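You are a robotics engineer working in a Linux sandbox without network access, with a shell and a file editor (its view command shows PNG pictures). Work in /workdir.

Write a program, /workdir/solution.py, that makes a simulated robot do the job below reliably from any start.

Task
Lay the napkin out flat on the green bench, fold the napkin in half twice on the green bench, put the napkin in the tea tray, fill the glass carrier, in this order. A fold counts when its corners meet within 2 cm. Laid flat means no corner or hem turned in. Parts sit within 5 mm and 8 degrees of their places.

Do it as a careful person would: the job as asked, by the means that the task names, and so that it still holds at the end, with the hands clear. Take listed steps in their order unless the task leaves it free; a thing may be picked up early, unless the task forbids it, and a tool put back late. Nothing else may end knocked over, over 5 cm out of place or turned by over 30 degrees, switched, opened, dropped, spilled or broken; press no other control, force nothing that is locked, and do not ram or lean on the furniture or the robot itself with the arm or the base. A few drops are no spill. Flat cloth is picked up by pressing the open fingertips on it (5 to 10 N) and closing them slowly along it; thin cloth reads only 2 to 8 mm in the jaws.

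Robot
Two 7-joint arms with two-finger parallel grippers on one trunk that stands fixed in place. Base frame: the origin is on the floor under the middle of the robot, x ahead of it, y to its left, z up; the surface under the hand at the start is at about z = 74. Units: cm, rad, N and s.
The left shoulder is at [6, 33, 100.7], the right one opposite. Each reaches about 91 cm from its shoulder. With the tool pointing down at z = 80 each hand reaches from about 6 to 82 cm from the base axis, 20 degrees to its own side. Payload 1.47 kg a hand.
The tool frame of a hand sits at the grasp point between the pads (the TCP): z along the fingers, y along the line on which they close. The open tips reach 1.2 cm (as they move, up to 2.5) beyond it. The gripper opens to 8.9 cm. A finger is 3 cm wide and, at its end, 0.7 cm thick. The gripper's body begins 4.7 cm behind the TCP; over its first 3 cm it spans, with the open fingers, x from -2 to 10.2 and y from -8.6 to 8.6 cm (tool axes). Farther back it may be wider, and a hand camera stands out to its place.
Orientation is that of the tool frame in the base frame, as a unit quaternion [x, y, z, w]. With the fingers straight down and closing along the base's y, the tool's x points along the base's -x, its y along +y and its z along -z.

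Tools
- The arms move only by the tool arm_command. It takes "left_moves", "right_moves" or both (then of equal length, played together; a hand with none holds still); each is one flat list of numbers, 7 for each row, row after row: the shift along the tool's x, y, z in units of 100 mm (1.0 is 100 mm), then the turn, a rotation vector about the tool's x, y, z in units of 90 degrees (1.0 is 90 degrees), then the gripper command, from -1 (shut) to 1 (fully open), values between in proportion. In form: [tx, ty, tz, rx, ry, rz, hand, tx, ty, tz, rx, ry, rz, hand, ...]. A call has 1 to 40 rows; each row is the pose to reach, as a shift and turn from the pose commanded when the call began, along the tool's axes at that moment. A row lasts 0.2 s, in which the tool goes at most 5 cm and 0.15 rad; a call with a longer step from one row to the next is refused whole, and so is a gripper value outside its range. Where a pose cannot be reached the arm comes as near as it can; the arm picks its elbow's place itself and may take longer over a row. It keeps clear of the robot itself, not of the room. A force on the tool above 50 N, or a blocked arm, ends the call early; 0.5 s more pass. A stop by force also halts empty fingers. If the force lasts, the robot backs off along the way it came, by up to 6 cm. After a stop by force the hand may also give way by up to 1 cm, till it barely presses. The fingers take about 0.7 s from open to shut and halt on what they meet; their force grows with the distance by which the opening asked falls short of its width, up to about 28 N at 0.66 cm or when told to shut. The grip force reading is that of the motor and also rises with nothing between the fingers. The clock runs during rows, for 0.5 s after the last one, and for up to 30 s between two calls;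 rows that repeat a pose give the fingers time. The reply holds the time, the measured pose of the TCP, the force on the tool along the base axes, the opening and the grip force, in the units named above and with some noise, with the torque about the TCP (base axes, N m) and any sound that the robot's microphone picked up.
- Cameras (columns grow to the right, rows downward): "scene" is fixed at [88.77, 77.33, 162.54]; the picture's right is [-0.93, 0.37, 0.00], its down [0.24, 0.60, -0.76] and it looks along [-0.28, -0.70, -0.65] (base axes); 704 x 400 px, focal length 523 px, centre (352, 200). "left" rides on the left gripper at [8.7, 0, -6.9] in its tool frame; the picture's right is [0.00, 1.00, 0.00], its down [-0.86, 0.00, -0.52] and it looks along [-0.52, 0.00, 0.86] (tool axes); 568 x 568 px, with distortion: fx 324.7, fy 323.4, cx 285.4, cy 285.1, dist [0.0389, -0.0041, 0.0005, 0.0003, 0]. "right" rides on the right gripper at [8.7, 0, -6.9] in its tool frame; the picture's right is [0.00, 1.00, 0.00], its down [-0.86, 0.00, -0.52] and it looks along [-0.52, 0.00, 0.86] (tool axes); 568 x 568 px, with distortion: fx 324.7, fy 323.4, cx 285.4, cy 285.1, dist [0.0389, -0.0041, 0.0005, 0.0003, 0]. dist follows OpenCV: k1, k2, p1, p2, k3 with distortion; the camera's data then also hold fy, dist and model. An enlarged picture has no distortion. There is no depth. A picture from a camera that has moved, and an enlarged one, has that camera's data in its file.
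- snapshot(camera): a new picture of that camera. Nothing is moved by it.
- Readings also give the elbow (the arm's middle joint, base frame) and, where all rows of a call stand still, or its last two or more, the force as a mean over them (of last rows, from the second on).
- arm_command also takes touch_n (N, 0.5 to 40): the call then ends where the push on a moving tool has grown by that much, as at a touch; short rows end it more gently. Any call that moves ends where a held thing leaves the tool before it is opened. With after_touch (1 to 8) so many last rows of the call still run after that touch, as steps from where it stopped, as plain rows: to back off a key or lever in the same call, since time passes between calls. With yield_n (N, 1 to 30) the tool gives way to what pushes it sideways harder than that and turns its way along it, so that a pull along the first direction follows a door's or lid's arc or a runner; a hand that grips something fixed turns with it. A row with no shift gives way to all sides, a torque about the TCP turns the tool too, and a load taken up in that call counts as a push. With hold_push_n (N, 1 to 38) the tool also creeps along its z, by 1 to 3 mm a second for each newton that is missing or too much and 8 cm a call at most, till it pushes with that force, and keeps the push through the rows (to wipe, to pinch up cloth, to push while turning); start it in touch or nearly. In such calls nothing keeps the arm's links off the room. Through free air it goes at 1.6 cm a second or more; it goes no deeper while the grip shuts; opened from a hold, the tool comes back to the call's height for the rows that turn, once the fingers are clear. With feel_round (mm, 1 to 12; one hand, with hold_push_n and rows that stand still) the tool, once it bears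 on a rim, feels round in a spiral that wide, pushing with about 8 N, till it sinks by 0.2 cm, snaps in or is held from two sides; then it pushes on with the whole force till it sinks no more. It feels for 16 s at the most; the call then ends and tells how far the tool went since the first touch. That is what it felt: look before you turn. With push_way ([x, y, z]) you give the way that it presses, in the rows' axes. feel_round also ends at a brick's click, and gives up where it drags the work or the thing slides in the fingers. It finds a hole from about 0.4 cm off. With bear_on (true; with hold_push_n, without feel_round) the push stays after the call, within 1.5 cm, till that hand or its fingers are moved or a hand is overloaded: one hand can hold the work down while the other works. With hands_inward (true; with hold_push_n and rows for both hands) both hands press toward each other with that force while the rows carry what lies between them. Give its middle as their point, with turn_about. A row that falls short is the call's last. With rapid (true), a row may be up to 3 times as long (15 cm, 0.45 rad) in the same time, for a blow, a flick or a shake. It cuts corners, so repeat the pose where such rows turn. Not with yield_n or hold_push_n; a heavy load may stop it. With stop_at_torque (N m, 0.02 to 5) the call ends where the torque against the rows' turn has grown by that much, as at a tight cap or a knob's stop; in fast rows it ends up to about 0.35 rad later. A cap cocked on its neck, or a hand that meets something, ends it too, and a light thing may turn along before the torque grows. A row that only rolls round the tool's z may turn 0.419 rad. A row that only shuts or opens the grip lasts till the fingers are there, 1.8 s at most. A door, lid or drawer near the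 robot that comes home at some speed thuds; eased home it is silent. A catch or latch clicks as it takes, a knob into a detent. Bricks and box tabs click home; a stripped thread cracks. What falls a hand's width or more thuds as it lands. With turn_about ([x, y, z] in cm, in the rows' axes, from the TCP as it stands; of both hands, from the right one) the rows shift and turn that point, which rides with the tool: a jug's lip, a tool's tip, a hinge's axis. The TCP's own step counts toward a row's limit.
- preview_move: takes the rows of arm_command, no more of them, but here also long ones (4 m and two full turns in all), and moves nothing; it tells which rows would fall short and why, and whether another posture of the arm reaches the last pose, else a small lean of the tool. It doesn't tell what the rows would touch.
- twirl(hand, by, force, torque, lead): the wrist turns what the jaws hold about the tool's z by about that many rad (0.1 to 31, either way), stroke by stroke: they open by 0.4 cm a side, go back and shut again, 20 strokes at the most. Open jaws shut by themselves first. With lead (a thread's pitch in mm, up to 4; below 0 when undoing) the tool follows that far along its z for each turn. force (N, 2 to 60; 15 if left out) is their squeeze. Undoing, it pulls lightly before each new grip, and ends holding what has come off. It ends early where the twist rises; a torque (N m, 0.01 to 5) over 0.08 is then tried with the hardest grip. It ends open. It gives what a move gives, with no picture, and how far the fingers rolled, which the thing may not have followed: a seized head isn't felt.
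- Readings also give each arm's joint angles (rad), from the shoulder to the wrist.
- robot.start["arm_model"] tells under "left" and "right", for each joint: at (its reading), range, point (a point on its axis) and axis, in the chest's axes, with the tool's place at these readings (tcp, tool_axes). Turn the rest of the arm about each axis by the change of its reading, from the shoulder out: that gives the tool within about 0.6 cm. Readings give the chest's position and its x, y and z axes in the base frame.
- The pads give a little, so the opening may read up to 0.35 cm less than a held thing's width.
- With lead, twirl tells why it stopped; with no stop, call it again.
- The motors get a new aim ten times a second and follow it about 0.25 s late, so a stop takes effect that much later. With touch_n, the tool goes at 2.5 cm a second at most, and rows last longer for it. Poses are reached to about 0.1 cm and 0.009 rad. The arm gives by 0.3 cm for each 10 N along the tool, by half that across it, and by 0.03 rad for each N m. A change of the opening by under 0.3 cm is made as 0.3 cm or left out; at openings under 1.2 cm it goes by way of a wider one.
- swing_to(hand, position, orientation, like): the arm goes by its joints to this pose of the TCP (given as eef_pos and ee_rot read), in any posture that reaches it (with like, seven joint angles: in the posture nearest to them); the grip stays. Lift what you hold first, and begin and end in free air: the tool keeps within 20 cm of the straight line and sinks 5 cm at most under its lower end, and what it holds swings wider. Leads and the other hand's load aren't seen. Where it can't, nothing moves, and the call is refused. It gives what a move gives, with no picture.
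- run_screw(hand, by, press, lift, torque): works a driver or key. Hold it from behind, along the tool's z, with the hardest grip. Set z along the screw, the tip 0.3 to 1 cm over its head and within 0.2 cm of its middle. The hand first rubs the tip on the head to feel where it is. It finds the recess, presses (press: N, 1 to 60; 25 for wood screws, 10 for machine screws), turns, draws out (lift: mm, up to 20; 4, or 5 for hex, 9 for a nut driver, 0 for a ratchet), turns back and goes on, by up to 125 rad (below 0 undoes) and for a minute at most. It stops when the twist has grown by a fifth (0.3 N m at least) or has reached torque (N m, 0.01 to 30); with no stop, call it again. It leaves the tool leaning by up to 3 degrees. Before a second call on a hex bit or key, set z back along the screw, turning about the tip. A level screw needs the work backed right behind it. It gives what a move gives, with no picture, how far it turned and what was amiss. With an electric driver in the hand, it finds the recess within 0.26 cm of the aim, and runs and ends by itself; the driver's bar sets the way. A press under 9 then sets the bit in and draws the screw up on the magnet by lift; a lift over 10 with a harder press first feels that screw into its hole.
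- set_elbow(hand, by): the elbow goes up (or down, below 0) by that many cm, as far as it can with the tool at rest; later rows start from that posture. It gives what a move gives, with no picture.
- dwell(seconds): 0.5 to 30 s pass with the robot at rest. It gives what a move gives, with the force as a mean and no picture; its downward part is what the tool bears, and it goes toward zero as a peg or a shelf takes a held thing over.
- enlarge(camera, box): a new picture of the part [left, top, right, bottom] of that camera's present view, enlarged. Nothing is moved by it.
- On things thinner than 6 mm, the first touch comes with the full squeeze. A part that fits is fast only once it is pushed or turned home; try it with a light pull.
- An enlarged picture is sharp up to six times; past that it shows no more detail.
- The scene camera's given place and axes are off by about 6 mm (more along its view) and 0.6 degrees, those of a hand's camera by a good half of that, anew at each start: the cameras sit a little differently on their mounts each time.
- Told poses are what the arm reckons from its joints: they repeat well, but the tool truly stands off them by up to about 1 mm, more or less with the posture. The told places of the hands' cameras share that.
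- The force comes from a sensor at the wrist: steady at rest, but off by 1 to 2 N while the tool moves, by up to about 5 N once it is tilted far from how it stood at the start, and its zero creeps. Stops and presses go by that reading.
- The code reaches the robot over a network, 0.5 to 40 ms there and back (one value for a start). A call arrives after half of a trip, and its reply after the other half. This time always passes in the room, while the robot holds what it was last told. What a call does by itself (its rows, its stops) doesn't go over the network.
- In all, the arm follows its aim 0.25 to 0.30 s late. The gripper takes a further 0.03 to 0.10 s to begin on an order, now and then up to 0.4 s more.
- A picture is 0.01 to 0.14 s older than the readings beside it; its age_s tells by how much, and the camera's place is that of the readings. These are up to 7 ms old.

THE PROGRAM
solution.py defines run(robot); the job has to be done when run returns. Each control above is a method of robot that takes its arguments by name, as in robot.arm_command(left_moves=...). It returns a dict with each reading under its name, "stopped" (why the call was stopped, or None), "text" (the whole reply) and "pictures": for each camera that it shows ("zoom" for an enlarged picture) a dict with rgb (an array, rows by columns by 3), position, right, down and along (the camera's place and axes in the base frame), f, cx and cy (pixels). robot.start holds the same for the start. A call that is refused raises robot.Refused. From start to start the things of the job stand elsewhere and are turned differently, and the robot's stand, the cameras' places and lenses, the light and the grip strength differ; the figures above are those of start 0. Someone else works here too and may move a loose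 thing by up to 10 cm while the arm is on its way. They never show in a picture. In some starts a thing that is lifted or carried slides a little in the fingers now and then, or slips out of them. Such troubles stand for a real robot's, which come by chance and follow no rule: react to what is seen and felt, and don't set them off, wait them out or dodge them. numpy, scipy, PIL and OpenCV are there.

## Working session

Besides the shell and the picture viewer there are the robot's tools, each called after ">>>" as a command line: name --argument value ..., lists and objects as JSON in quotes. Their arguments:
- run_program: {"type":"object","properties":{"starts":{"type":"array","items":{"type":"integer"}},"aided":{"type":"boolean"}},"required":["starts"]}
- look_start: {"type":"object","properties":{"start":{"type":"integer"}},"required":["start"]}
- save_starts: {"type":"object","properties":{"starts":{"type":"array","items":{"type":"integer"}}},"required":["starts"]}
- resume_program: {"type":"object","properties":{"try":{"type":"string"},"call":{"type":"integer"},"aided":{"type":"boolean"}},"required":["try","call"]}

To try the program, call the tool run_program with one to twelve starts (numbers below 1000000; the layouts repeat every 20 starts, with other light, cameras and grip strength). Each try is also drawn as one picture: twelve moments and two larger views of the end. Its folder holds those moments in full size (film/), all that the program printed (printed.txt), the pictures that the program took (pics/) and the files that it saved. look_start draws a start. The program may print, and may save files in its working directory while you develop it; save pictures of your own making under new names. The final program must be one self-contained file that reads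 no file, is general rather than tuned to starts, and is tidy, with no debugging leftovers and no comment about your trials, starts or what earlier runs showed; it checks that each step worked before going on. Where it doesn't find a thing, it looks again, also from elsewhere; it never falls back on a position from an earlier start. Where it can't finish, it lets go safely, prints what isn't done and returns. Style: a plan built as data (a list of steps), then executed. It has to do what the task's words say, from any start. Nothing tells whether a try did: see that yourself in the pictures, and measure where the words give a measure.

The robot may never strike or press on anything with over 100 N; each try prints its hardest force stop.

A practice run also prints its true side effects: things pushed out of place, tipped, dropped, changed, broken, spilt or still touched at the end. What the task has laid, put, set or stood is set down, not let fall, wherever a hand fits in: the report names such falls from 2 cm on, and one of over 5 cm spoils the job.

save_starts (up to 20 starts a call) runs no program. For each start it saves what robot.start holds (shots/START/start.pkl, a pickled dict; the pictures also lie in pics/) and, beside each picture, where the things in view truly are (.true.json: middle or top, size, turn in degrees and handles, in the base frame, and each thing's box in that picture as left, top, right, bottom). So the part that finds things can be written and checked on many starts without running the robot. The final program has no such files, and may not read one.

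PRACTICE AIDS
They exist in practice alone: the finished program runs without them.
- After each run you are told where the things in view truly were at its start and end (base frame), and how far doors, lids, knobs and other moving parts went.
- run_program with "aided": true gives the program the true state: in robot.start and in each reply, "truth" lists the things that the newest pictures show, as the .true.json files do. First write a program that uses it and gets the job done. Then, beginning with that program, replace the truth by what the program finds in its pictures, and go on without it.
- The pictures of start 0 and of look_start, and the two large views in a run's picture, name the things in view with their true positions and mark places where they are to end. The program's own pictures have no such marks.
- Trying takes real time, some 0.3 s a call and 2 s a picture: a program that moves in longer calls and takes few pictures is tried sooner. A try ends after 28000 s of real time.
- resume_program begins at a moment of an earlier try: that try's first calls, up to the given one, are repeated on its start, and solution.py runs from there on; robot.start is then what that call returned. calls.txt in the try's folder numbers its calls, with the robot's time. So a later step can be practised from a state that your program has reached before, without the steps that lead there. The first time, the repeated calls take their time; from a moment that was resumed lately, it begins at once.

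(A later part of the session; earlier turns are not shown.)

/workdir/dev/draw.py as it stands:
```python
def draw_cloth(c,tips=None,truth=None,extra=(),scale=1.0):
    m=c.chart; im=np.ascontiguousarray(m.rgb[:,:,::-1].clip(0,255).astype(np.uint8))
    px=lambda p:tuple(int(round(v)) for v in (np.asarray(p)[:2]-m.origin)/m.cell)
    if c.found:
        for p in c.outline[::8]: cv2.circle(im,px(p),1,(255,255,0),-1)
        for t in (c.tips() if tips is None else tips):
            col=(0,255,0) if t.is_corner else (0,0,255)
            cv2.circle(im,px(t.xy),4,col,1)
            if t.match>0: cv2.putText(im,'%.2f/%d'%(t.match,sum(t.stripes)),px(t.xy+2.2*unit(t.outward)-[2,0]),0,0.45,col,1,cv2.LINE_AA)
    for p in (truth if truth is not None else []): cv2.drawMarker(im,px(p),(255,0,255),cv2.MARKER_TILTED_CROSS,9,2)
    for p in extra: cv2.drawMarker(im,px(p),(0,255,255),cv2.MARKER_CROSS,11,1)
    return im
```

```bash
cd /workdir && cat parts/pa_glasses.py dev/x6.py dev/stock.py dev/dbg.py dev/build.py
```

```text
# ---------------------------------------------------------------- filling the carrier
GRIP_HEIGHT = GLASS_RIM - 0.6       # height of the TCP when it holds a standing glass
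SEAT = 0.3                          # a glass stands this much higher in the carrier
CARRY = GRIP_HEIGHT + 15.5          # at this height the glass is clear of the carrier's handle


class Loader:
    """Stands the glasses in the rings of the carrier."""

    def __init__(self, arms, bench):
        self.arms, self.bench = arms, bench
        self.taken = None           # the hand that has a glass, and its pose where it took it

    def grip_pose(self, hand, xy, lean, opening, posts, liked):
        """The cheapest pose round a glass at xy, with its price; it is inf if there is none."""
        best = (np.inf, None)
        for yaw in bearing(hand, xy) + np.arange(30, 331, 12):
            pose = Pose(*xy, GRIP_HEIGHT, yaw, *(lean * unit(yaw)), opening)
            if within_reach(hand, pose) and within_reach(hand, pose.but(z=pose.z + 9)):
                room = clearance(pose, posts[posts[:, 3] >= GLASS_RIM])
                price = 3 * max(0.0, 1.2 - room) + abs(yaw - liked) / 200 + abs(lean) / 10
                if room > 0.3 and price < best[0] and clearance(pose.but(z=pose.z + SEAT), posts) > 0.1:
                    best = (price, pose)
        return best

    def choose(self):
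        """The hand, glass and ring for the next move, and the poses at the glass and at the ring."""
        bench, rings = self.bench, ring_places(self.bench.carrier)
        ring = max(set(range(4)) - bench.filled, key=lambda ring: rings[ring][0])
        hands = sorted(HANDS, key=lambda hand: norm(rings[ring] - SHOULDER[hand][:2]) + 4 * (hand == "right"))
        for lean, hand in itertools.product((0, 12, -12, 24, -24), hands):
            price, place = self.grip_pose(hand, rings[ring], lean, 6.3, bench.posts(), 180)
            if place is not None:
                price, pick, glass = min(((*self.grip_pose(hand, glass, lean, 7.2, bench.posts(glass), place.yaw),
                                           glass) for glass in bench.glasses), key=lambda entry: entry[0])
                if pick is not None:
                    return hand, glass, ring, pick, place
        raise Failure("no glass and ring are both in reach")

    def load_glass(self):
        hand, glass, ring, pick, place = self.choose()
        trace("glass", hand, glass, ring, pick.numbers, place.numbers)  # DBG
        self.take(hand, glass, pick)
        self.stand(hand, ring, place)

    def over(self, hand, pose):
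        return leant_to_reach(hand, pose.but(z=CARRY))

    def lower(self, hand, pose, touch):
        """Go straight down to a pose till something is felt. Returns how far above it the hand stopped."""
        self.arms.move({hand: leant_to_reach(hand, pose.but(z=pose.z + 9))}, {hand: pose}, step=1.0, touch_n=touch)
        return self.arms.pose(hand).z - pose.z

    def rise(self, hand):
        pose = self.arms.pose(hand)
        self.arms.move({hand: pose.but(z=max(pose.z, GRIP_HEIGHT + 8))}, {hand: self.over(hand, pose)}, step=2.5)

    def take(self, hand, glass, pose):
        """Look at a glass with the hand turned as it will grip it, so that the camera's errors cancel; lift it."""
        arms, bench = self.arms, self.bench
        seen = find_glasses(bench.view(hand, glass, 30, [pose.yaw, 180]), glass, 8)
        trace("   seen", seen)  # DBG
        if not any(norm(place - glass) < 1.2 for place in seen):
            raise Failure("a glass is no longer where it stood")
        pose = pose.but(xy=min(seen, key=lambda place: norm(place - glass)))
        if not arms.travel({hand: self.over(hand, pose)}) or self.lower(hand, pose, 4) > 0.4:
            raise Failure("the hand did not get round the glass")
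        arms.move({hand: pose.but(grip=0.0)})
        self.taken = hand, pose
        trace("   gripped", arms.width(hand), arms.pose(hand).z)  # DBG
        if not 4.7 < arms.width(hand) < 5.9:
            raise Failure("the glass was not gripped")
        bench.glasses = [other for other in bench.glasses if other is not glass]
        self.rise(hand)

    def check_grip(self, hand):
        trace("   carrying", self.arms.width(hand), self.arms.force(hand))  # DBG
        if self.arms.width(hand) < 4.5:
            raise Failure("a glass slipped from the fingers")

    def stand(self, hand, ring, pose):
        """Lower the glass into a ring till it stands on the carrier's floor, and let it go."""
        arms, bench = self.arms, self.bench
        self.check_grip(hand)
        carrier = find_carrier(bench.view(hand, bench.carrier[:2], 30, [pose.yaw, 180]), bench.carrier[:2], 20)
        trace("   carrier", carrier)  # DBG
        if carrier is None or not bench.note_carrier(carrier):
            raise Failure("the carrier is no longer where it stood")
        pose = pose.but(xy=ring_places(bench.carrier)[ring], z=GRIP_HEIGHT + SEAT - 0.6, grip=0.0)
        if not arms.travel({hand: self.over(hand, pose)}):
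            raise Failure("the hand did not get over the carrier")
        short = self.lower(hand, pose, 3)
        trace("   lowered", short, arms.force(hand), arms.pose(hand).xy - pose.xy)  # DBG
        self.check_grip(hand)
        if short > 2.8:
            raise Failure("a glass did not go into its ring")
        self.release(hand)
        bench.filled.add(ring)

    def release(self, hand):
        self.arms.move({hand: self.arms.pose(hand).but(grip=6.3), "rows": 3})
        self.taken = None
        self.rise(hand)

    def give_up(self):
        """Stand a glass that is still held back where it came from."""
        if self.taken:
            hand, pose = self.taken
            if self.arms.holds(hand) and self.arms.pose(hand).z > pose.z + 0.5:
                self.rise(hand)
                pose = pose.but(z=pose.z - 0.5, grip=0.0)
                self.arms.travel({hand: self.over(hand, pose)})
                self.lower(hand, pose, 3)
            self.release(hand)


import os
EXP=dict(stray=1.1)
def run(robot):
    v=int(os.getcwd().split('start')[-1]); robot=Spy(robot)
    arms=Arms(robot); bench=Bench(arms); loader=Loader(arms,bench); fresh=False
    for k in range(9):
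        try:
            if not fresh: bench.survey(); fresh=True
            if len(bench.filled)==4: break
            loader.load_glass()
        except Failure as e:
            trace('FAIL',e); loader.give_up(); fresh=False
    v=bench.view('left',bench.carrier[:2],30,[180]); m=Map(v,bench.carrier[:2],14,BENCH+4,cell=.06); save(np.ascontiguousarray(m.rgb[:,:,::-1].clip(0,255).astype(np.uint8)),'end')
    C=[t for t in truth('glass carrier')][0]; R=ring_places(np.array([*C['centre'][:2],C['yaw']]))
    trace('END',find_carrier(v,bench.carrier[:2],20),C['centre'],[(norm(R-t['centre'][:2]).min().round(2),t['centre'][2],t['tilt']) for t in truth('chai glass')])
STOCK={"0": [0.24, -0.14, 0.0, 0.37, -0.22, -0.48, -0.19, 0.3, 0.19, 0.24, 0.08, 0.11, 0.03, 53.13, -53.65, -26.92, 59.87, 10.23, -3.51, 46.34, 1.32, 38.1, 14.97, 46.3, 10.11, 37.13, 4.17, 29.1], "1": [0.43, 0.15, -0.12, -0.14, 0.01, 0.05, -0.13, 0.01, -0.38, -0.01, -0.07, -0.11, 0.01, 53.29, -45.69, 5.15, 61.24, 14.49, 2.24, 46.0, 8.94, 37.96, 19.64, 48.33, 19.37, 36.87, 6.44, 29.63], "2": [-0.2, 0.29, -0.02, -0.34, -0.18, -0.2, 0.1, 0.19, -0.43, -0.03, -0.17, -0.5, 0.02, 45.52, -46.57, 22.55, 56.74, 14.52, 4.78, 43.36, 7.16, 33.94, 17.1, 43.73, 18.67, 32.22, 6.22, 22.88], "3": [-0.24, 0.25, -0.46, -0.49, 0.41, 0.34, 0.29, -0.02, 0.39, 0.04, -0.2, -0.49, 0.04, 42.59, -53.94, 5.01, 51.84, 7.28, 5.08, 28.52, 3.21, 27.85, 12.59, 39.34, 14.57, 36.74, 4.63, 18.94], "4": [0.1, 0.19, -0.1, -0.05, -0.02, -0.1, 0.13, 0.01, -0.01, 0.0, -0.09, 0.02, 0.01, 48.62, -57.82, -6.44, 56.35, 4.55, -33.92, 30.44, -2.59, 40.11, 0.42, 42.26, 9.82, 33.43, 9.25, 24.18], "5": [-0.4, -0.2, -0.0, 0.36, -0.44, 0.16, 0.05, 0.32, -0.31, -0.12, 0.15, -0.07, 0.02, 47.19, -49.95, 0.52, 54.39, 12.63, -2.86, 34.77, 9.87, 42.73, 9.97, 34.72, 17.79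, 42.18, 19.04, 24.74], "6": [-0.11, 0.08, -0.06, -0.04, 0.05, 0.68, 0.5, -0.23, -0.05, -0.06, -0.16, 0.73, 0.03, 49.94, -63.33, 21.99, 60.61, -3.25, 10.75, 36.92, 1.48, 38.76, -6.9, 47.57, -5.1, 47.55, 4.24, 29.39], "7": [-0.14, -0.2, 0.03, 0.1, -0.04, 0.49, -0.3, 0.56, 0.03, -0.03, 0.17, -0.09, 0.02, 42.02, -59.69, -15.83, 49.63, 2.25, -8.52, 36.27, -7.2, 27.38, 3.41, 35.94, 3.1, 28.02, -7.39, 19.36], "8": [0.05, -0.34, -0.09, 0.1, -0.66, 0.09, 0.12, 0.26, 0.39, 0.21, -0.04, -0.33, 0.04, 40.55, -49.59, 1.69, 51.6, 6.31, -18.02, 26.77, 14.06, 36.35, 1.59, 38.04, 12.98, 26.87, 2.38, 19.54], "9": [-0.4, -0.21, 0.37, 0.59, -0.0, 0.04, -0.0, 0.22, 0.45, -0.11, -0.06, -0.37, 0.03, 42.26, -54.13, 0.78, 51.36, 2.49, 35.5, 36.66, 0.14, 29.31, 10.07, 37.54, 7.56, 25.86, -1.58, 19.11], "10": [0.04, 0.1, -0.36, 0.01, -0.09, -0.49, 0.25, 0.18, 0.31, 0.16, -0.27, -0.28, 0.02, 50.83, -46.62, 13.24, 57.3, 11.7, 27.39, 32.24, 8.58, 41.72, 7.48, 31.89, 17.71, 43.24, 19.69, 23.65], "11": [-0.02, -0.07, -0.12, -0.32, -0.13, 0.23, 0.2, -0.01, -0.14, 0.03, -0.01, 0.25, 0.02, 52.75, -48.99, 17.5, 61.03, 7.82, -4.08, 36.53, 4.3, 39.31, 13.3, 48.99, 11.97, 48.05, 4.01, 29.98]}
def cached_survey(bench,v):
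    n=np.array(STOCK[str(v)]); bench.arms.mounts={'left':n[:6],'right':n[6:12]}
    bench.tray,bench.carrier,bench.glasses,bench.front=n[13:16],n[16:19],list(n[19:-1].reshape(-1,2)),n[-1]
    bench.napkin=own()[:,:2].mean(0)+(3,1)
import time as _time, pickle as _pickle
np.set_printoptions(precision=2,suppress=True,linewidth=220)
_T0=_time.time(); DBG={'n':0,'robot':None,'truth':None,'t':0,'call':0}
def trace(*a):
    import re
    line=' '.join(['%.0f'%DBG['t']]+[str(v) for v in a])
    line=re.sub(r'np.float\d+\(([^)]*)\)',r'\1',line).replace('array(','').replace('])',']').replace("'",'')
    line=re.sub(r'(\d\.\d\d)\d+',r'\1',re.sub(r' +',' ',line)).replace('[ ','[').replace(' ,',',').replace(' ]',']')
    with open('log.txt','a') as f: print(line,file=f)
def truth(name='napkin'):
    return [t for t in DBG['truth'] or [] if t['name']==name]
def own():
    t=truth(); return np.array(t[0]['own_corners']) if t else None
def trace_move(arms,goal):
    r=arms.reading; DBG['t']=r['time_s']
    odd=[l[:200] for l in r['text'].split('\n') if 'short' in l or 'sound' in l]
    with open('moves.txt','a') as f:
        print(DBG['call'],'%.1f'%r['time_s'],'real %.0f'%(_time.time()-_T0),*[f"{h[0]} {arms.pose(h).numbers[:6].round(1)} w{arms.width(h)} F{r[h+'_wrist_force']} J{np.degrees(r[h+'_joint angles']).round().astype(int)}" for h in goal],r['stopped'] or '',*odd,file=f)
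    if odd or r['stopped']: trace('   !!',(r['stopped'] or '')[:90],*odd,*[g.numbers for g in goal.values()])
def trace_truth(tag):
    t=truth()
    if t: trace(tag,'call',DBG['call'],'truth',t[0]['own_corners'],t[0]['lies_open'],t[0]['top_z'])
def save(im,tag):
    DBG['n']+=1; cv2.putText(im,'%d %s t%.0f c%d'%(DBG['n'],tag,DBG['t'],DBG['call']),(4,im.shape[0]-6),0,0.5,(255,255,255),1,cv2.LINE_AA); cv2.imwrite('d%02d_%s.jpg'%(DBG['n'],tag),im)
def trace_cloth(c,tag='top',extra=()):
    save(draw_cloth(c,truth=own(),extra=extra),tag)
    if tag=='top': trace_truth('   seen area %.0f whole %s'%(c.area,c.found and c.whole))
class Spy:
    def __init__(s,robot): s._r=robot; s.Refused=robot.Refused; s.start=robot.start; DBG['truth']=robot.start.get('truth'); DBG['t']=robot.start.get('time_s',0)
    def __getattr__(s,k):
        def call(**kw):
            DBG['call']+=1
            o=getattr(s._r,k)(**kw)
            if o.get('truth'):
                names={t['name'] for t in o['truth']}
                for t in o['truth']:
                    old=[u for u in DBG.setdefault('seen',[]) if u['name']==t['name']]
                    if t['name']!='napkin' and 'centre' in t and not any(norm(np.subtract(u['centre'],t['centre']))<0.7 for u in old):
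                        if len(old)>=(4 if 'glass' == t['name'][-5:] else 1) and t['centre'][2]<81: trace('   MOVED',t['name'],t['centre'],t.get('tilt'),'call',DBG['call'])
                        DBG['seen'].append(t)
                DBG['truth']=o['truth']+[t for t in DBG['truth'] or [] if t['name'] not in names]
            return o
        return call
def trace_gaps(tag):
    C=own()
    if C is None: return
    D=norm(C[:,None]-C)
    trace(tag,'call',DBG['call'],C.tolist(),truth()[0]['lies_open'],truth()[0]['top_z'],'pairs',np.sort(D[np.triu_indices(4,1)])[[0,1,5]])
def trace_fold(tag,c,way):
    trace_gaps(tag); trace('   frame',*c.frame(way),'area %.3f'%(c.area/NAPKIN**2),'mid',[t['centre'] for t in truth()])
    save(draw_cloth(Cloth(Map(c.chart.view,c.centre,20 if tag=='fold1' else 14,c.chart.z,cell=0.08 if tag=='fold1' else 0.056)),tips=[],truth=own()),tag)
def dump_state(s,c):
    b=s.bench
    _pickle.dump(dict(picture={**c.chart.view.picture,'rgb':None,'jpg':cv2.imencode('.png',c.chart.view.picture['rgb'])[1]},mounts=s.arms.mounts,reading={k:v for k,v in s.arms.reading.items() if k!='pictures'},grip=s.arms.grip,
        bench=(b.napkin,b.tray,b.carrier,b.glasses,b.front),held={h:(k.pose.numbers,vars(k.tip),k.way) for h,k in s.held.items()},more=(s.failed,s.used,s.repeats,s.flings)),open('state%02d.pkl'%DBG['n'],'wb'))
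import sys,glob,re
# build.py final | build.py dev [extra.py]
src=''.join(open(f).read() for f in sorted(glob.glob('/workdir/parts/p*.py')))
if sys.argv[1]=='final':
    src='\n'.join(l for l in src.split('\n') if not l.endswith('# DBG')).rstrip()+'\n'
else:
    src+=open('/workdir/dev/draw.py').read()+open('/workdir/dev/dbg.py').read()+''.join(open(f).read() for f in sys.argv[2:])
compile(src,'s','exec'); open('/workdir/solution.py','w').write(src); print(len(src.split('\n')),'lines')
```

```bash
cd /workdir && cat parts/p3_cloth.py parts/p7_pinch.py
```

```text
# ---------------------------------------------------------------- the napkin in a picture
@dataclass(eq=False)
class Tip:
    """A place on the napkin's outline where a hand could pinch it."""
    xy: np.ndarray
    hems: tuple             # headings of the outline from there, the anticlockwise one first
    cramped: tuple = (0, 0)  # for each hem, how far the outline strays from it where a pinch would be
    match: float = 0.0      # how well the checks there fit a corner of the napkin
    stripes: tuple = (0, 0)  # for each hem of that corner, 1 if it carries a stripe
    missing: float = None   # at a spread napkin's corner, how far the cloth stays short of it

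    @property
    def is_corner(self):
        return self.match > 0.78

    @property
    def doubt(self):
        """0 for a clean corner of the napkin, more for one that is rumpled or turned in."""
        return min(4.0, 15 * max(0.0, 0.93 - self.match)) + 2 * max(0.0, (self.missing or 0.0) - 0.5)

    @property
    def opening(self):
        return (self.hems[1] - self.hems[0]) % 360

    @property
    def outward(self):
        return self.hems[0] + self.opening / 2 + 180

    def pinch_place(self, side):
        return self.xy + ALONG * unit(self.hems[side]) + INSIDE * unit(self.hems[side] + 90 - 180 * side)


@dataclass
class Weave:
    """Tells where the points of a spread layer of the napkin lie."""
    fit: RBFInterpolator
    middle: np.ndarray
    rows: tuple             # how many stripes there are each way
    crossings: int          # how many of their crossings were found

    def at(self, points):
        """The places of points, given in cm along the stripes from the middle, ahead and to the left."""
        return self.fit(self.middle + np.reshape(points, (-1, 2))).reshape(np.shape(points))


class Cloth:
    """The napkin as one map shows it: its mask, outline and tips."""

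    def __init__(self, chart, front=0.0):
        self.chart = chart
        warm = (chart.blur(chart.pale, 0.08) > 0.065) & (chart.blur(chart.red - chart.blue, 0.08) > 0.04)
        red = chart.blur(chart.red, 0.15)
        dots = (red > 0.34) & (red - chart.blur(red, 1.0) > 0.08) & (chart.light > -1.2) & chart.seen
        mask = warm & (chart.light > -1.1) & chart.seen & (chart.grid[..., 0] > front)
        mask = ndimage.binary_opening(mask & (chart.distance(dots) < 4.0), iterations=2)
        self.mask = largest_patch(mask, dots)
        self.area = self.mask.sum() * chart.cell ** 2
        self.found = self.area > 25 and dots[self.mask].mean() > 0.02
        if self.found:
            self.centre = chart.grid[self.mask].mean(0)
            self.outline = chart.outline(self.mask)
            fingers = (chart.light < -0.9) & (chart.blur(chart.blue - chart.red, 0.2) < 0.25)
            hidden = np.pad(~chart.seen[1:-1, 1:-1], 1, constant_values=True)
            hidden |= ndimage.binary_opening(fingers & ~self.mask, iterations=round(0.6 / chart.cell))
            self.whole = chart.distance(hidden)[self.mask].min() > 0.4

    def tips(self):
        """The pointed places of the outline."""
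        line = self.outline
        ahead, behind = np.roll(line, -16, 0) - line, np.roll(line, 16, 0) - line
        angle = (heading(behind) - heading(ahead)) % 360
        sharpest = angle == ndimage.minimum_filter1d(angle, 21, mode="wrap")
        return [self.tip(index) for index in np.flatnonzero(sharpest & (angle < 140))]

    def edges(self):
        """Places all along the outline."""
        return [self.plain_tip(index) for index in range(0, len(self.outline), 30)]

    def corners(self):
        """Where the hems of a spread-out napkin meet or would meet, anticlockwise from near left."""
        line, tips, corners = self.outline, self.tips(), []
        box = cv2.boxPoints(cv2.minAreaRect(line.astype(np.float32)))
        for way in sorted(heading(box - box.mean(0)), key=lambda way: (way - 90) % 360):
            index = (line @ unit(way)).argmax()
            arms = [line[(index + side * np.arange(45, 125)) % len(line)] for side in (1, -1)]
            ways = np.array([arm[40:].mean(0) - arm[:40].mean(0) for arm in arms])
            point = crossing(arms[0].mean(0), ways[0], arms[1].mean(0), ways[1])
            tip = min(tips, key=lambda tip: norm(tip.xy - point) - 2 * tip.match, default=None)
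            missing = max(0.0, (point - line[index]) @ unit(way))
            if tip is None or (not tip.is_corner and missing > 1.0) or norm(tip.xy - point) > 3:
                tip = self.plain_tip(norm(line - point).argmin())
            hems = tip.hems if tip.match > 0.9 else tuple(heading(ways))
            corners.append(replace(tip, hems=hems, missing=missing))
        return corners

    @cached_property
    def weave(self):
        """The checks of the top layer, followed outward from the middle; None if they are not regular."""
        red = self.chart.blur(self.chart.red, 0.3)
        peaks = self.mask & (red == ndimage.maximum_filter(red, round(2.2 / self.chart.cell))) & (red > 0.3)
        dots = cKDTree(self.chart.grid[peaks])
        if dots.n < 16:
            return None
        steps = CHECK * np.mgrid[-6:7, -6:7].reshape(2, -1).T
        places = dots.data[dots.query(self.centre)[1]] + steps @ unit(self.frame(0)[1] + np.array([0, 90]))
        for ring in (1, 2, 3, 4, 5, 6, 6, 6):
            gap, index = dots.query(places)
            near = (gap < 1.1) & (np.abs(steps).max(1) < (ring + 0.5) * CHECK)
            if near.sum() < 7:
                return None
            fit = RBFInterpolator(steps[near], dots.data[index[near]], smoothing=5)
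            places = fit(steps)
        low, high = steps[near].min(0), steps[near].max(0)
        middles = square((low + high) / 2, 0, (CHECK - STRIPE) / 2)     # one of two opposite hems is striped
        return Weave(fit, middles[norm(fit(middles) - self.centre).argmin()],
                     tuple(np.rint((high - low) / CHECK + 1)), near.sum())

    def frame(self, way):
        """The middle, the turn (near to way) and the two sizes of the napkin, taken as a rectangle."""
        turn = way + wrap(cv2.minAreaRect(self.outline.astype(np.float32))[2] - way, 90)
        axes = unit(turn + np.array([0, 90]))
        low, high = np.percentile(self.outline @ axes.T, (9, 91), axis=0)
        return (low + high) / 2 @ axes, turn, high - low

    def is_flat(self):
        """Whether the napkin lies spread out, with every corner and hem where its weave puts it."""
        weave = self.weave if self.area > 0.95 * NAPKIN ** 2 else None
        if weave is None or weave.rows != (10, 10) or weave.crossings < 95:
            return False
        corners = square(0, 0, NAPKIN / 2)
        stray = cKDTree(self.outline).query(weave.at(np.linspace(corners, np.roll(corners, 1, 0), 30)))[0]
        trace("   weave", weave.crossings, "area", self.area / NAPKIN ** 2, "corners", stray[0], "hems", stray[3:-3].max(0))  # DBG
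        return stray.max() < EXP["stray"]

    def plain_tip(self, index):
        """The tip at an outline point, with the ways that the outline takes from there."""
        line = self.outline
        arms = [line[(index + way * np.arange(4, 64)) % len(line)] - line[index] for way in (1, -1)]
        hems = [heading(arm[20:40].mean(0) - arm[:15].mean(0)) for arm in arms]
        return Tip(line[index], tuple(hems), tuple(np.abs(arm @ unit(hem + 90)).mean()
                                                    for arm, hem in zip(arms, hems)))

    def tip(self, index):
        """Fit the checks beside an outline point to each kind of corner that the napkin has."""
        line = self.outline
        arms = [line[(index + way * np.arange(4, 24)) % len(line)] for way in (1, -1)]
        ways = np.array([arm[10:].mean(0) - arm[:10].mean(0) for arm in arms])
        ways /= norm(ways)[:, None]
        tip = self.plain_tip(index)
        if not 45 < (heading(ways[1]) - heading(ways[0])) % 360 < 130:
            return tip
        point = crossing(arms[0].mean(0), ways[0], arms[1].mean(0), ways[1])
        if norm(point - tip.xy) < 0.6:
            tip.xy = point
        steps = np.arange(0.2, 3.9, 0.2)
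        u, v = (axis.ravel() for axis in np.meshgrid(steps, steps))
        u, v = u[u + v < 6.0], v[u + v < 6.0]
        sides = [np.array([scale * unit(heading(way) + turn) for scale in (0.78, 0.9, 1.0, 1.08)
                           for turn in (-8, 0, 8)]) for way in ways]
        points = (tip.xy + u[:, None] * sides[0][:, None, None]
                  + v[:, None] * sides[1][None, :, None]).reshape(-1, len(u), 2)
        tone = np.interp(self.chart.sample(self.chart.red, points), (0.15, 0.31, 0.6), (0, 1, 2))
        tone -= tone.mean(1, keepdims=True)
        for first, second in itertools.product((0, 1), repeat=2):
            pattern = stripe_share(u, first) + stripe_share(v, second)
            pattern -= pattern.mean()
            match = (tone @ pattern / (norm(tone) * norm(pattern) + 1e-9)).max()
            if match > tip.match:
                tip.match, tip.stripes = match, (second, first)
        return tip


def stripe_share(distance, hem_is_striped):
    """1 on a stripe and 0 between stripes, at a distance from a hem."""
    middle = STRIPE / 2 if hem_is_striped else CHECK - STRIPE / 2
    return np.clip((STRIPE / 2 - np.abs(wrap(distance - middle, CHECK))) / 0.3 + 0.5, 0, 1)


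# ---------------------------------------------------------------- pinching cloth
PINCH = 4.5                         # opening of the jaws for a pinch beside a corner
SPREAD = 0.6                        # the jaws open this much wider to draw the pleat flat again
ALONG, INSIDE = 3.25, 1.6           # the middle of that pinch: along one hem, and in from it


@dataclass
class Hold:
    """How a hand takes the napkin: its pose with the open fingertips on the cloth."""
    pose: Pose
    cost: float = 0.0
    tip: Tip = None
    way: float = None       # heading of the finger that moves; None if both close on the middle

    def outward(self, pose):
        """The way in which the moving finger opens when the hand is at a pose."""
        return np.zeros(2) if self.way is None else unit(self.way + pose.yaw - self.pose.yaw)

    def with_jaws(self, pose, grip):
        """A pose with the jaws opened or shut."""
        return pose.but(xy=pose.xy + self.outward(pose) * (grip - pose.grip) / 2, grip=grip)

    def carried_to(self, pose):
        """The hold after the shut hand has carried it to a pose."""
        turn, pose = pose.yaw - self.pose.yaw, self.with_jaws(pose, self.pose.grip)
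        tip = replace(self.tip, xy=pose.tip[:2] + turned(self.tip.xy - self.pose.tip[:2], turn),
                      hems=tuple(hem + turn for hem in self.tip.hems))
        return Hold(pose, 0.0, tip, self.way + turn)


class Fingers:
    """Pinches pleats in the napkin, and lets them go again."""

    def __init__(self, arms, bench):
        self.arms, self.bench = arms, bench

    def pressing(self, hand, xy, yaw, grip):
        """The most upright hold, if any, with both fingertips on the bench and room for the hand."""
        posts, holds, tray = self.bench.posts(), [], self.bench.tray
        fingers = xy + np.linspace(-0.5, 0.5, 5)[:, None] * (grip + 1.4) * unit(yaw + 90)
        if square_distance(fingers, tray[:2], tray[2], TRAY_HALF).min() < 0:
            return None
        yaw = bearing(hand, xy) + (yaw - bearing(hand, xy)) % 360
        for lean in (0, 7, -7, 14, -14, 21, -21, 28, -28, 35, -35, 42, -42):
            pose = Pose(0, 0, 0, yaw, *(lean * unit(yaw)), grip).over(0).tip_at(xy)
            ends = [pose.but(xy=pose.xy + side * grip / 2 * unit(yaw + 90)) for side in (1, -1)]
            if len(holds) < 3 and all(within_reach(hand, end) for end in ends + [pose.over(6)]):
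                room = clearance(pose, posts)
                holds.append(Hold(pose, abs(lean) / 20 + 2 * max(0.0, 1.0 - room) if room > 0.25 else np.inf))
        best = min(holds, key=lambda hold: hold.cost, default=None)
        return best if best and np.isfinite(best.cost) else None

    def options(self, hand, tip):
        """The ways for a hand to pinch a tip, with the jaws closing along one of its hems."""
        holds = []
        for side, turn in itertools.product((0, 1), (90, 270)):
            xy, way = tip.pinch_place(side), tip.hems[side] + 180
            hold = self.pressing(hand, xy, way + turn, PINCH)
            if hold:
                cost = hold.cost + abs(hold.pose.yaw - 150) / 400 + 2 * tip.cramped[side]
                holds.append(Hold(hold.pose, cost, tip, way))
        return holds

    def aim(self, hand, hold):
        """The hold corrected by a close look, or None if the cloth is no longer there."""
        cloth = Cloth(Map(self.arms.look(hand), hold.tip.xy, 12, BENCH + 0.2, cell=0.06))
        trace_cloth(cloth, "aim", [hold.tip.xy, hold.pose.tip[:2]])  # DBG
        if not cloth.found:
            return None
        tips = [tip for tip in cloth.tips() if tip.is_corner
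                and norm(tip.xy - hold.tip.xy) < (2.5 if tip.match > 0.9 else 1.2)]
        places = np.array([tip.xy for tip in tips]) if tips else cloth.outline
        shift = places[norm(places - hold.tip.xy).argmin()] - hold.tip.xy
        trace("   aim", hand, shift, [round(t.match, 2) for t in tips])  # DBG
        if norm(shift) > 2.5:
            return None
        if not tips:        # an edge that stands off the bench shows aside
            shift = shift * (0.0 if hold.tip.is_corner else 0.5)
        aimed = replace(hold, tip=replace(hold.tip, xy=hold.tip.xy + shift),
                        pose=hold.pose.but(xy=hold.pose.xy + shift))
        return aimed if clearance(aimed.pose, self.bench.posts()) > 0.15 else hold

    def approach(self, holds):
        """Bring the hands over their holds, and an idle hand out of the way."""
        above = {hand: hold.pose.over(5.5) for hand, hold in holds.items()}
        for hand in HANDS:
            if (hand not in holds and not self.arms.holds(hand)
                    and gap_between({**above, hand: self.arms.pose(hand)}) < 12):
                above[hand] = self.bench.park(hand)
        return self.arms.travel(above)

    def pinch(self, holds, push=7.0):
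        """Press the fingertips on the cloth, close them and lift a little. Returns the holds that took."""
        arms = self.arms
        if not arms.move({hand: hold.pose.over(1.4) for hand, hold in holds.items()},
                         {**{hand: hold.pose.over(0.05) for hand, hold in holds.items()}, "step": 0.5}):
            down = {hand: arms.pose(hand) for hand in holds}
            shut = {hand: holds[hand].with_jaws(pose, 0.0) for hand, pose in down.items()}
            arms.move({**down, "rows": 3}, {**shut, "rows": 4}, hold_push_n=push)
        arms.move({hand: arms.pose(hand).but(z=arms.pose(hand).z + 2.5) for hand in holds}, step=1.5)
        trace("   lifted", [arms.width(h) for h in holds])  # DBG
        return self.still_held(holds)

    def still_held(self, holds):
        return {hand: hold for hand, hold in holds.items() if self.arms.holds(hand)}

    def iron(self, holds, pull=0.0):
        """Press the pleats on the bench and open the fingers on them, which draws them flat; then pull."""
        arms = self.arms
        arms.move({hand: arms.pose(hand).over(0.1) for hand in holds}, step=0.8)
        down = {hand: arms.pose(hand) for hand in holds}
        spread = {hand: hold.with_jaws(down[hand], hold.pose.grip + SPREAD).but(z=down[hand].z - 0.25)
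                  for hand, hold in holds.items()}
        pulled = {hand: pose.but(xy=pose.xy + pull * holds[hand].outward(pose)) for hand, pose in spread.items()}
        arms.move({**down, "rows": 2}, {**spread, "rows": 4}, {**pulled, "step": 0.9}, hold_push_n=4)
        trace("   ironed", [(arms.pose(h).z, arms.force(h)) for h in holds])  # DBG
        arms.move({hand: arms.pose(hand).over(5) for hand in holds}, step=2.0)

    def give_up(self):
        """Lower whatever cloth is still held as far as there is room, and let it go."""
        arms, posts, low = self.arms, self.bench.posts(), {}
        for hand in filter(arms.holds, HANDS):
            pose = arms.pose(hand)
            low[hand] = next((pose.over(height) for height in (1, 3, 6, 10, 15)
                              if clearance(pose.over(height).but(grip=3), posts) > 1), pose)
        if low:
            arms.move(low, step=3.0)
            arms.move({**{hand: arms.pose(hand).but(grip=3.0) for hand in low}, "rows": 2})
```

```bash
cd /workdir && cat parts/p8_napkin.py parts/p9_fold.py
```

```text
# ---------------------------------------------------------------- laying the napkin out
BACK = 0.7          # a hand lands this far inward, so that the cloth outside its fingers is not turned under


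@dataclass
class Lay:
    """A way to lay the napkin down: the holds, the heading of the drag and the hands' yaws in it."""
    holds: dict
    cost: float
    by_hem: bool = False    # whether the holds are the two ends of one hem
    way: float = None
    yaws: dict = None


def are_neighbours(a, b):
    """Whether two tips look like the two ends of one hem."""
    return (a.missing is not None and b.missing is not None
            or a.is_corner and b.is_corner and sum(a.stripes + b.stripes) % 2 == 1
            and 20 < norm(a.xy - b.xy) < NAPKIN + 2.5)


def shared_hem(tip, other):
    """Which hem of a corner leads to its neighbour: by the stripes, or else by the way that it points."""
    if tip.missing is None and sum(tip.stripes) == 1:
        return tip.stripes.index(sum(other.stripes) // 2)
    return min((0, 1), key=lambda side: abs(wrap(heading(other.xy - tip.xy) - tip.hems[side])))


class Spreader:
    """Lifts the napkin by the best corners in sight and drags it down onto the bench, till it lies flat."""

    def __init__(self, arms, bench):
        self.arms, self.bench, self.fingers = arms, bench, Fingers(arms, bench)
        self.held = {}              # the holds that hands still have
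        self.failed = []            # where a pinch came to nothing
        self.used = []              # where the hands let go after the last lay by a hem
        self.repeats = 0            # how often in a row that hem was used
        self.flings = 0             # how often the napkin was laid down since it was last let go
        self.centre, self.turn = None, 0.0

    def lay_flat(self):
        self.held = {}
        for _ in range(EXP["tries"]):
            free = "left" if "right" in self.held else "right"
            cloth = self.bench.see_napkin(free, whole=not self.held)
            if not self.held and cloth.is_flat():
                return
            if DBG["t"] > EXP["until"]: break  # DBG
            self.centre, self.turn = self.bench.free_spot()
            dump_state(self, cloth)  # DBG
            lay = self.choose(cloth)
            if self.held and self.flings < EXP["flings"] and not (lay and lay.by_hem):
                self.lay_by_one()
            elif lay and self.flings < 7 and all(lay.holds.get(hand) is self.held[hand] for hand in self.held):
                self.take_and_lay(lay)
            elif self.held:
                self.let_go(self.held)
            else:
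                raise Failure("no part of the napkin is in reach")
        raise Failure("the napkin did not come to lie flat")

    def let_go(self, hands, pull=0.0):
        self.fingers.iron({hand: self.held.pop(hand) for hand in list(hands)}, pull)
        self.flings *= bool(self.held)

    def note_holds(self):
        self.held = {hand: hold.carried_to(self.arms.pose(hand))
                     for hand, hold in self.fingers.still_held(self.held).items()}

    def take_and_lay(self, lay):
        new = {hand: hold for hand, hold in lay.holds.items() if hand not in self.held}
        self.repeats = self.repeats + 1 if self.is_used(lay.holds) else 1
        reached = self.fingers.approach(new)
        aimed = {hand: self.fingers.aim(hand, hold) if reached else None for hand, hold in new.items()}
        if None not in aimed.values():
            self.held.update(self.fingers.pinch(aimed))
        self.note_holds()
        self.failed += [hold.pose.xy for hand, hold in new.items() if hand not in self.held
                        and (aimed[hand] is None or None not in aimed.values())]
        if len(self.held) == len(lay.holds):
            self.failed, self.used = [], []
            if len(lay.holds) == 1 or not self.lay_by_two(replace(lay, holds=self.held)) and self.held:
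                self.lay_by_one()
            self.bench.napkin = self.centre

    def is_used(self, holds):
        return all(any(norm(hold.tip.xy - place) < 9 for place in self.used) for hold in holds.values())

    def pairs(self, cloth):
        """Pairs of tips to lift the napkin by, each with a price; a tip and None for one hand."""
        own = [hold.tip for hold in self.held.values()]
        tips = own + [tip for tip in cloth.tips() if all(norm(tip.xy - other.xy) > 9 for other in own)]
        if cloth.area > 0.72 * NAPKIN ** 2:
            corners = [next((tip for tip in own if norm(tip.xy - corner.xy) < 7), corner)
                       for corner in cloth.corners()]
            for a, b in zip(corners, np.roll(corners, 1)):
                alike = a.is_corner and b.is_corner and sum(a.stripes + b.stripes) % 2 == 0
                if are_neighbours(a, b):
                    yield a.doubt + b.doubt + 2 * alike + max(0.0, 32 - norm(a.xy - b.xy)) / 2, a, b
        for a, b in itertools.product([tip for tip in tips if tip.is_corner or tip in own], tips + cloth.edges()):
            apart = norm(a.xy - b.xy)
            if are_neighbours(a, b):
                yield 2 + a.doubt + b.doubt + max(0.0, 32 - apart) / 3, a, b
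            elif 25 < apart < 48:
                yield 16 + a.doubt + b.doubt / 2 + max(0.0, 36 - apart) / 3 + b.opening / 30, a, b
        for tip in [] if own else tips + cloth.edges():
            yield 30 + (tip.doubt if tip.is_corner else 20 - norm(tip.xy - cloth.centre) / 3), tip, None

    def choose(self, cloth):
        """The cheapest lay that the arms can do, or None."""
        best = Lay({}, np.inf)
        for price, a, b in sorted(self.pairs(cloth), key=lambda pair: pair[0]):
            for ends in ((a, b), (b, a)):
                tips = {hand: tip for hand, tip in zip(HANDS, ends) if tip is not None}
                kept = {hand: hold for hand, hold in self.held.items() if tips[hand] is hold.tip}
                cost = price + 4 * ("right" not in tips) + 5 * (len(kept) < len(self.held))
                if b is not None:
                    swing = abs(wrap(heading(ends[0].xy - ends[1].xy) - 90))
                    cost += swing / 60 if swing < 150 else np.inf
                if cost >= best.cost:
                    continue
                options = [[kept[hand]] if hand in kept else self.fingers.options(hand, tip)
                           for hand, tip in tips.items()]
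                lays = [self.priced(dict(zip(tips, holds)), cost, cloth) for holds in itertools.product(*options)]
                for lay in sorted(lays, key=lambda lay: lay.cost):
                    if lay.cost < best.cost and (b is None or self.path(lay)):
                        best = lay
        if best.holds: trace("holds", best.cost, best.way, "hem" if best.by_hem else "any", {h: (k.tip.xy, round(k.tip.match, 2), k.tip.stripes, k.pose.numbers[3:6].round(), round(k.way)) for h, k in best.holds.items()}, best.yaws)  # DBG
        return best if best.holds else None

    def priced(self, holds, cost, cloth):
        """The lay that goes with some holds. Jaws that close across the hem would crease all of it."""
        cost += sum(hold.cost + sum(3 for place in self.failed if norm(hold.pose.xy - place) < 2)
                    for hold in holds.values()) + 1.5 * self.repeats * self.is_used(holds)
        if len(holds) == 1:
            return Lay(holds, cost)
        left, right = (holds[hand].tip for hand in HANDS)
        across, by_hem = 90 + wrap(heading(left.xy - right.xy) - 90), are_neighbours(left, right)
        inward = (cloth.centre - left.xy) @ unit(across - 90) > 0
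        if by_hem and shared_hem(left, right) != shared_hem(right, left):
            inward = shared_hem(left, right) == 0
        way, yaws = self.turn + 180 * inward, {}
        for hand, tip, other, side in zip(HANDS, (left, right), (right, left), (1, -1)):
            turn = self.turn + 90 - across
            if by_hem:      # the corner's own hem turns into the line between the hands
                turn += wrap(heading(other.xy - tip.xy) - tip.hems[shared_hem(tip, other)])
            wanted = holds[hand].pose.yaw + turn
            limits = bearing(hand, self.centre + 13 * side * unit(self.turn + 90)) + np.array([42, 318])
            yaws[hand] = float(np.clip(wanted, *limits))
            cost += (abs(wanted - yaws[hand]) + abs(wrap(yaws[hand] - self.turn, 180))) / 30 + abs(turn) / 300
        return Lay(holds, cost, by_hem, way, yaws)

    def path(self, lay, span=None):
        """The stops that lift the napkin by two holds and those that lay it down; None if there is no way."""
        holds, way, line = lay.holds, lay.way, self.turn + 90
        shut = {hand: hold.with_jaws(hold.pose, 0.0) for hand, hold in holds.items()}
        left, right = (shut[hand].tip[:2] for hand in HANDS)
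        span = span or float(np.clip(norm(left - right) - 1.0, 20.0, 28.0))
        outside = np.array([turned(holds[hand].tip.xy - shut[hand].tip[:2], lay.yaws[hand] - shut[hand].yaw)
                            for hand in HANDS]) * lay.by_hem
        ahead, aside = np.clip(outside @ unit(way), 1.5, 4.0), -outside.mean(0) @ unit(line)
        length = 30.0 - ahead.mean() if lay.by_hem else 30.0
        offsets = {hand: side * span / 2 * unit(line) + (ahead.mean() - gap) * unit(way)
                   for hand, side, gap in zip(HANDS, (1, -1), ahead)}

        def poses(middle, height, turn=0.0, yaws=lay.yaws):
            return {hand: tips_pose(hand, middle + turned(offset, turn), height, yaws[hand])
                    for hand, offset in offsets.items()}

        for shift in sorted(np.arange(-3, 5, 0.5), key=abs):
            end = self.centre + (NAPKIN / 2 - ahead.mean()) * unit(way) + (aside - shift) * unit(line)
            landing = {hand: self.landing(hand, holds[hand], end + offsets[hand], lay.yaws[hand]) for hand in holds}
            if None not in landing.values():
                break
        else:
            return None
        run = next((run for run in range(40, 26, -1) if (end - run * unit(way))[0] > 24 and all(
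            within_reach(*entry) for entry in poses(end - run * unit(way), length + 3).items())), None)
        if run is None:
            return None
        rise = [{hand: leant_to_reach(hand, pose.over(12)) for hand, pose in shut.items()}]
        for share in (0.33, 0.66, 1):
            rise.append(poses(between((left + right) / 2, self.centre + aside * unit(line), share),
                              min(length + 5, between(18, 1.6 * length, share)),
                              (1 - share) * wrap(heading(left - right) - line),
                              {hand: between(shut[hand].yaw, lay.yaws[hand], share) for hand in holds}))
        # The hanging napkin is swung outward and drawn back fast, so that its lower hem lands trailing.
        swing = ((run, length + 3, max(2, round((run - 14) / 8.5))), (run - 11, length + 2, 1),
                 (0.6 * run - 1, length - 9, 1), (0.2 * run + 5, 12, 1))
        down = [{**poses(end - rest * unit(way), height), "rows": rows, "step": 14.8}
                for rest, height, rows in swing]
        landed = {hand: pose.over(0.6).but(xy=pose.xy - BACK * holds[hand].outward(pose))
                  for hand, pose in landing.items()}
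        down += [{**{hand: pose.over(4) for hand, pose in landing.items()}, "step": 2.5}, {**landed, "step": 1.2}]
        opened = {hand: hold.pose for hand, hold in holds.items()}
        if min(gap_between(stop) for stop in [opened, shut, *rise, down[0], landed]) < 2.0:
            return None
        self.run = run  # DBG
        return rise, down

    def landing(self, hand, hold, xy, yaw):
        """The pose, if any, in which a shut hand can press its pleat on the bench at xy and open."""
        opened = hold.with_jaws(Pose(*xy, 0, yaw, grip=0.0), hold.pose.grip + SPREAD)
        room = self.fingers.pressing(hand, opened.xy, yaw, opened.grip)
        return hold.with_jaws(room.pose, 0.0) if room and abs(room.pose.yaw - yaw) < 1 else None

    def lay_by_two(self, lay):
        """Let the napkin hang from both hands, draw it taut and drag it down. False if that went wrong."""
        arms, line = self.arms, unit(self.turn + 90)
        path = self.path(lay)
        done = path is not None and not arms.move(*path[0]) and all(map(arms.holds, HANDS))
        if done:
            arms.move({hand: arms.pose(hand).but(xy=arms.pose(hand).xy + 7 * side * line)
                       for hand, side in zip(HANDS, (1, -1))}, step=1.0, touch_n=2.5)
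            taut = (arms.pose("left").tip - arms.pose("right").tip)[:2] @ line
            trace("   taut", taut, "run", self.run, [arms.width(h) for h in HANDS])  # DBG
            trace_truth("   hung")  # DBG
            rise, down = self.path(lay, float(np.clip(taut - 0.8, 20.0, 31.0))) or path
            done = not arms.move(rise[-1], *down, fast=True) and all(map(arms.holds, HANDS))
            trace_truth("   laid %s" % [arms.pose(h).tip[:2].round(1) for h in HANDS])  # DBG
        self.note_holds()
        if done and lay.by_hem:
            self.used = [hold.tip.xy for hold in self.held.values()]
            self.let_go(HANDS, BACK + 0.8)
        elif done:
            best = max(HANDS, key=lambda hand: self.held[hand].tip.match)
            self.flings += 2
            self.let_go([hand for hand in HANDS if hand != best or not self.held[best].tip.is_corner])
        elif len(self.held) == 2:
            self.fingers.give_up()
            self.held = {}
        return done

    def lay_by_one(self):
        """Let the napkin hang from one hand and drag it down slantwise, for the other hand to take."""
        (hand, hold), = self.held.items()
        arms, side = self.arms, 1 if hand == "left" else -1
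        other, length = HANDS[hand == "left"], 43.5
        way = self.turn + 180 - side * (28 if hand == "right" else 12)
        end = self.centre + 13.5 * unit(self.turn + 180) + side * (11 if hand == "right" else 6) * unit(self.turn + 90)
        yaw = hold.pose.yaw + wrap(way - hold.tip.outward + (0, 70, -70)[self.flings % 3])
        yaw = np.clip(yaw, *(bearing(hand, end) + np.array([50, 310])))
        self.flings += 1
        run = next((run for run in range(54, 30, -1)
                    if within_reach(hand, tips_pose(hand, end - run * unit(way), length + 1.5, yaw))), 30)
        arms.travel({other: self.bench.park(other)})
        start = arms.pose(hand)
        stopped = arms.move({hand: leant_to_reach(hand, start.but(z=start.z + 12))},
                            {hand: tips_pose(hand, self.centre, length + 4, yaw)}, step=7.0, fast=True)
        down = [{hand: tips_pose(hand, end - rest * unit(way), height, yaw), "step": step} for rest, height, step
                in ((run, length + 1.5, 11), (run / 2 + 2, length / 2 + 3, 11), (6, 6, 11), (0, 4, 2.5))]
        stopped = stopped or arms.move(*down, fast=True)
        trace_truth("   kite %s run %d" % (self.flings, run))  # DBG
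        self.note_holds()
        if stopped:
            self.fingers.give_up()
            self.held = {}


# ---------------------------------------------------------------- folding the napkin and moving it
class Folder:
    """Folds the napkin by lifting it at its middle line and drawing it down with both halves trailing."""

    def __init__(self, arms, bench):
        self.arms, self.bench, self.fingers = arms, bench, Fingers(arms, bench)
        self.way = None             # heading from the napkin's middle to its newest fold

    def pinch(self, spots, opening, push):
        """Pinch with hands at spots, each a list of choices (xy, yaw), and lift a little."""
        holds = {hand: next(filter(None, (self.fingers.pressing(hand, xy, yaw, opening) for xy, yaw in choices)), None)
                 for hand, choices in spots.items()}
        if None in holds.values() or not self.fingers.approach(holds):
            raise Failure("there is no room to pinch the napkin")
        if len(self.fingers.pinch(holds, push)) < len(holds):
            raise Failure("the pinch did not take")
        return holds

    def carry(self, *stops, step):
        if self.arms.move(*stops, step=step) or not all(self.arms.holds(hand) for hand in stops[0]):
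            raise Failure("the napkin slipped from the fingers or caught on something")

    def drape(self, holds, end, way, run, lean):
        """Let the napkin hang from its pleat, then draw it down toward end, flat enough to sweep the hems back."""
        arms = self.arms
        tips = np.array([hold.pose.tip[:2] for hold in holds.values()])
        half = max(0.0, norm(tips[0] - tips[-1]) / 2 - 0.15) * unit(way - 90)

        def poses(rest, height, lean=0.0):
            return {hand: tips_pose(hand, end - rest * unit(way) + side * half, height,
                                    hold.pose.yaw + wrap(way + 90 - hold.pose.yaw, 180), 0.0, -lean * unit(way))
                    for (hand, hold), side in zip(holds.items(), (1, -1))}

        self.carry({hand: leant_to_reach(hand, arms.pose(hand).over(18)) for hand in holds},
                   poses(run, 19), step=3.5)
        trace_gaps("   hung run %.0f way %.0f" % (run, way))  # DBG
        self.carry(poses(run - 1, EXP["high"]), poses(12, 12), poses(0, 0.6, lean), step=2.0)
        self.let_go(holds, way, BENCH)

    def let_go(self, hands, way, surface):
        """Open the jaws a little and draw them off forward, which lays the fold over."""
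        poses = {hand: self.arms.pose(hand) for hand in hands}
        opened = {hand: pose.but(grip=3.0).over(0.35, surface).tip_at(pose.tip[:2]) for hand, pose in poses.items()}
        off = {hand: pose.but(xy=pose.xy + 2.2 * unit(way), z=pose.z + 1.7) for hand, pose in opened.items()}
        self.arms.move({**opened, "rows": 3}, {**off, "step": 1.0},
                       {hand: pose.but(z=pose.z + 5) for hand, pose in off.items()})
        self.way = way
        self.bench.napkin = np.mean([pose.tip[:2] for pose in poses.values()], 0) - NAPKIN / 4 * unit(way)

    def places(self, points, rows):
        """Where points of the top layer lie, as the mean of two opposite views."""
        weaves = [cloth.weave for cloth in self.bench.see_both_ways()]
        trace("   weaves", [w and (w.rows, w.crossings, w.at((0, 0))) for w in weaves])  # DBG
        weaves = [weave for weave in weaves if weave and np.allclose(weave.rows, rows, rtol=0, atol=(rows[0] < 10, 0))]
        if not weaves:
            raise Failure("the napkin does not lie smooth")
        return np.mean([weave.at(points) for weave in weaves], 0)

    def fold_once(self):
        insides = (2.5, 3.5, 4.5)
        places = self.places([[[(ahead, side * (NAPKIN / 2 - inside)) for ahead in (-3, 0, 3)]
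                               for inside in insides] for side in (1, -1)], (10, 10))
        holds = self.pinch({hand: [(middle, heading(far - near) + turn) for near, middle, far in choices]
                            for hand, choices, turn in zip(HANDS, places, (90, 270))}, EXP["open1"], 7)
        centre, turn = self.bench.free_spot()
        self.drape(holds, centre - 12 * unit(turn), turn + 180, 30, 8)
        trace_fold("fold1", self.bench.see_napkin(height=36, z=BENCH + 0.4), self.way)  # DBG

    def fold_again(self):
        right, middle, left = self.places([(0.5, -3), (0.5, 0), (0.5, 3)], (5, 10))
        holds = self.pinch({"right": [(middle, heading(left - right) + 90)]}, EXP["open2"], 9)
        self.drape(holds, *self.runway(), 30)
        trace_fold("fold2", self.bench.see_napkin(height=30, z=BENCH + 0.6), self.way)  # DBG

    def runway(self):
        """The end, heading and length of a free drag that points at the tray, square to it if that can be."""
        tray, posts = self.bench.tray, self.bench.posts()
        square_on, runs = wrap(tray[2], 90) - 90, []
        for way, run in itertools.product(square_on + np.arange(-45, 46, 3), range(18, 33, 2)):
            end = tray[:2] - 19.5 * unit(way)
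            swept = (end - np.linspace(0, run + 2, 12)[:, None, None] * unit(way)
                     + np.linspace(-9, 9, 5)[:, None] * unit(way + 90)).reshape(-1, 2)
            if ((norm(swept[:, None] - posts[:, :2]) > posts[:, 2]).all() and swept[:, 0].min() > self.bench.front
                    and within_reach("right", tips_pose("right", end - run * unit(way), 19, way + 270))):
                runs.append((abs(way - square_on) / 2 - run, end, way, run))
        if not runs:
            raise Failure("there is no room for the second fold")
        return min(runs, key=lambda entry: entry[0])[1:]

    def put_in_tray(self):
        """Take the folded napkin by its fold and draw it over the rim, low, so that its layers stay together."""
        frames = [cloth.frame(self.way) for cloth in self.bench.see_both_ways(32, BENCH + 0.6)]
        middle, turn, size = (np.mean(values, 0) for values in zip(*frames))
        holds = self.pinch({"right": [(middle + (size[0] / 2 - inside) * unit(turn), turn + 270)
                                      for inside in (1.5, 2.2)]}, 6.0, 9)
        tray, pose = self.bench.tray, holds["right"].pose
        way = turn + wrap(tray[2] - turn, 90)

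        def at(ahead, height, lean=0.0):
            return {"right": tips_pose("right", tray[:2] + ahead * unit(way), height, pose.yaw + way - turn, 0.0,
                                       -lean * unit(way))}

        self.carry({"right": pose.but(grip=0.0, xy=pose.xy + 2 * unit(turn)).over(5.5)},
                   at(-12, 5.5), at(1, 5.2), at(5.5, 1.1, 25), step=2.0)
        self.let_go(holds, way, TRAY_FLOOR)
        self.bench.napkin = tray[:2]
        trace_fold("tray", self.bench.see_napkin(height=30, z=TRAY_FLOOR + 0.6), self.way)  # DBG
```

```bash
cd /workdir && python3 dev/build.py dev dev/stock.py dev/x6.py
```

```text
1643 lines
```

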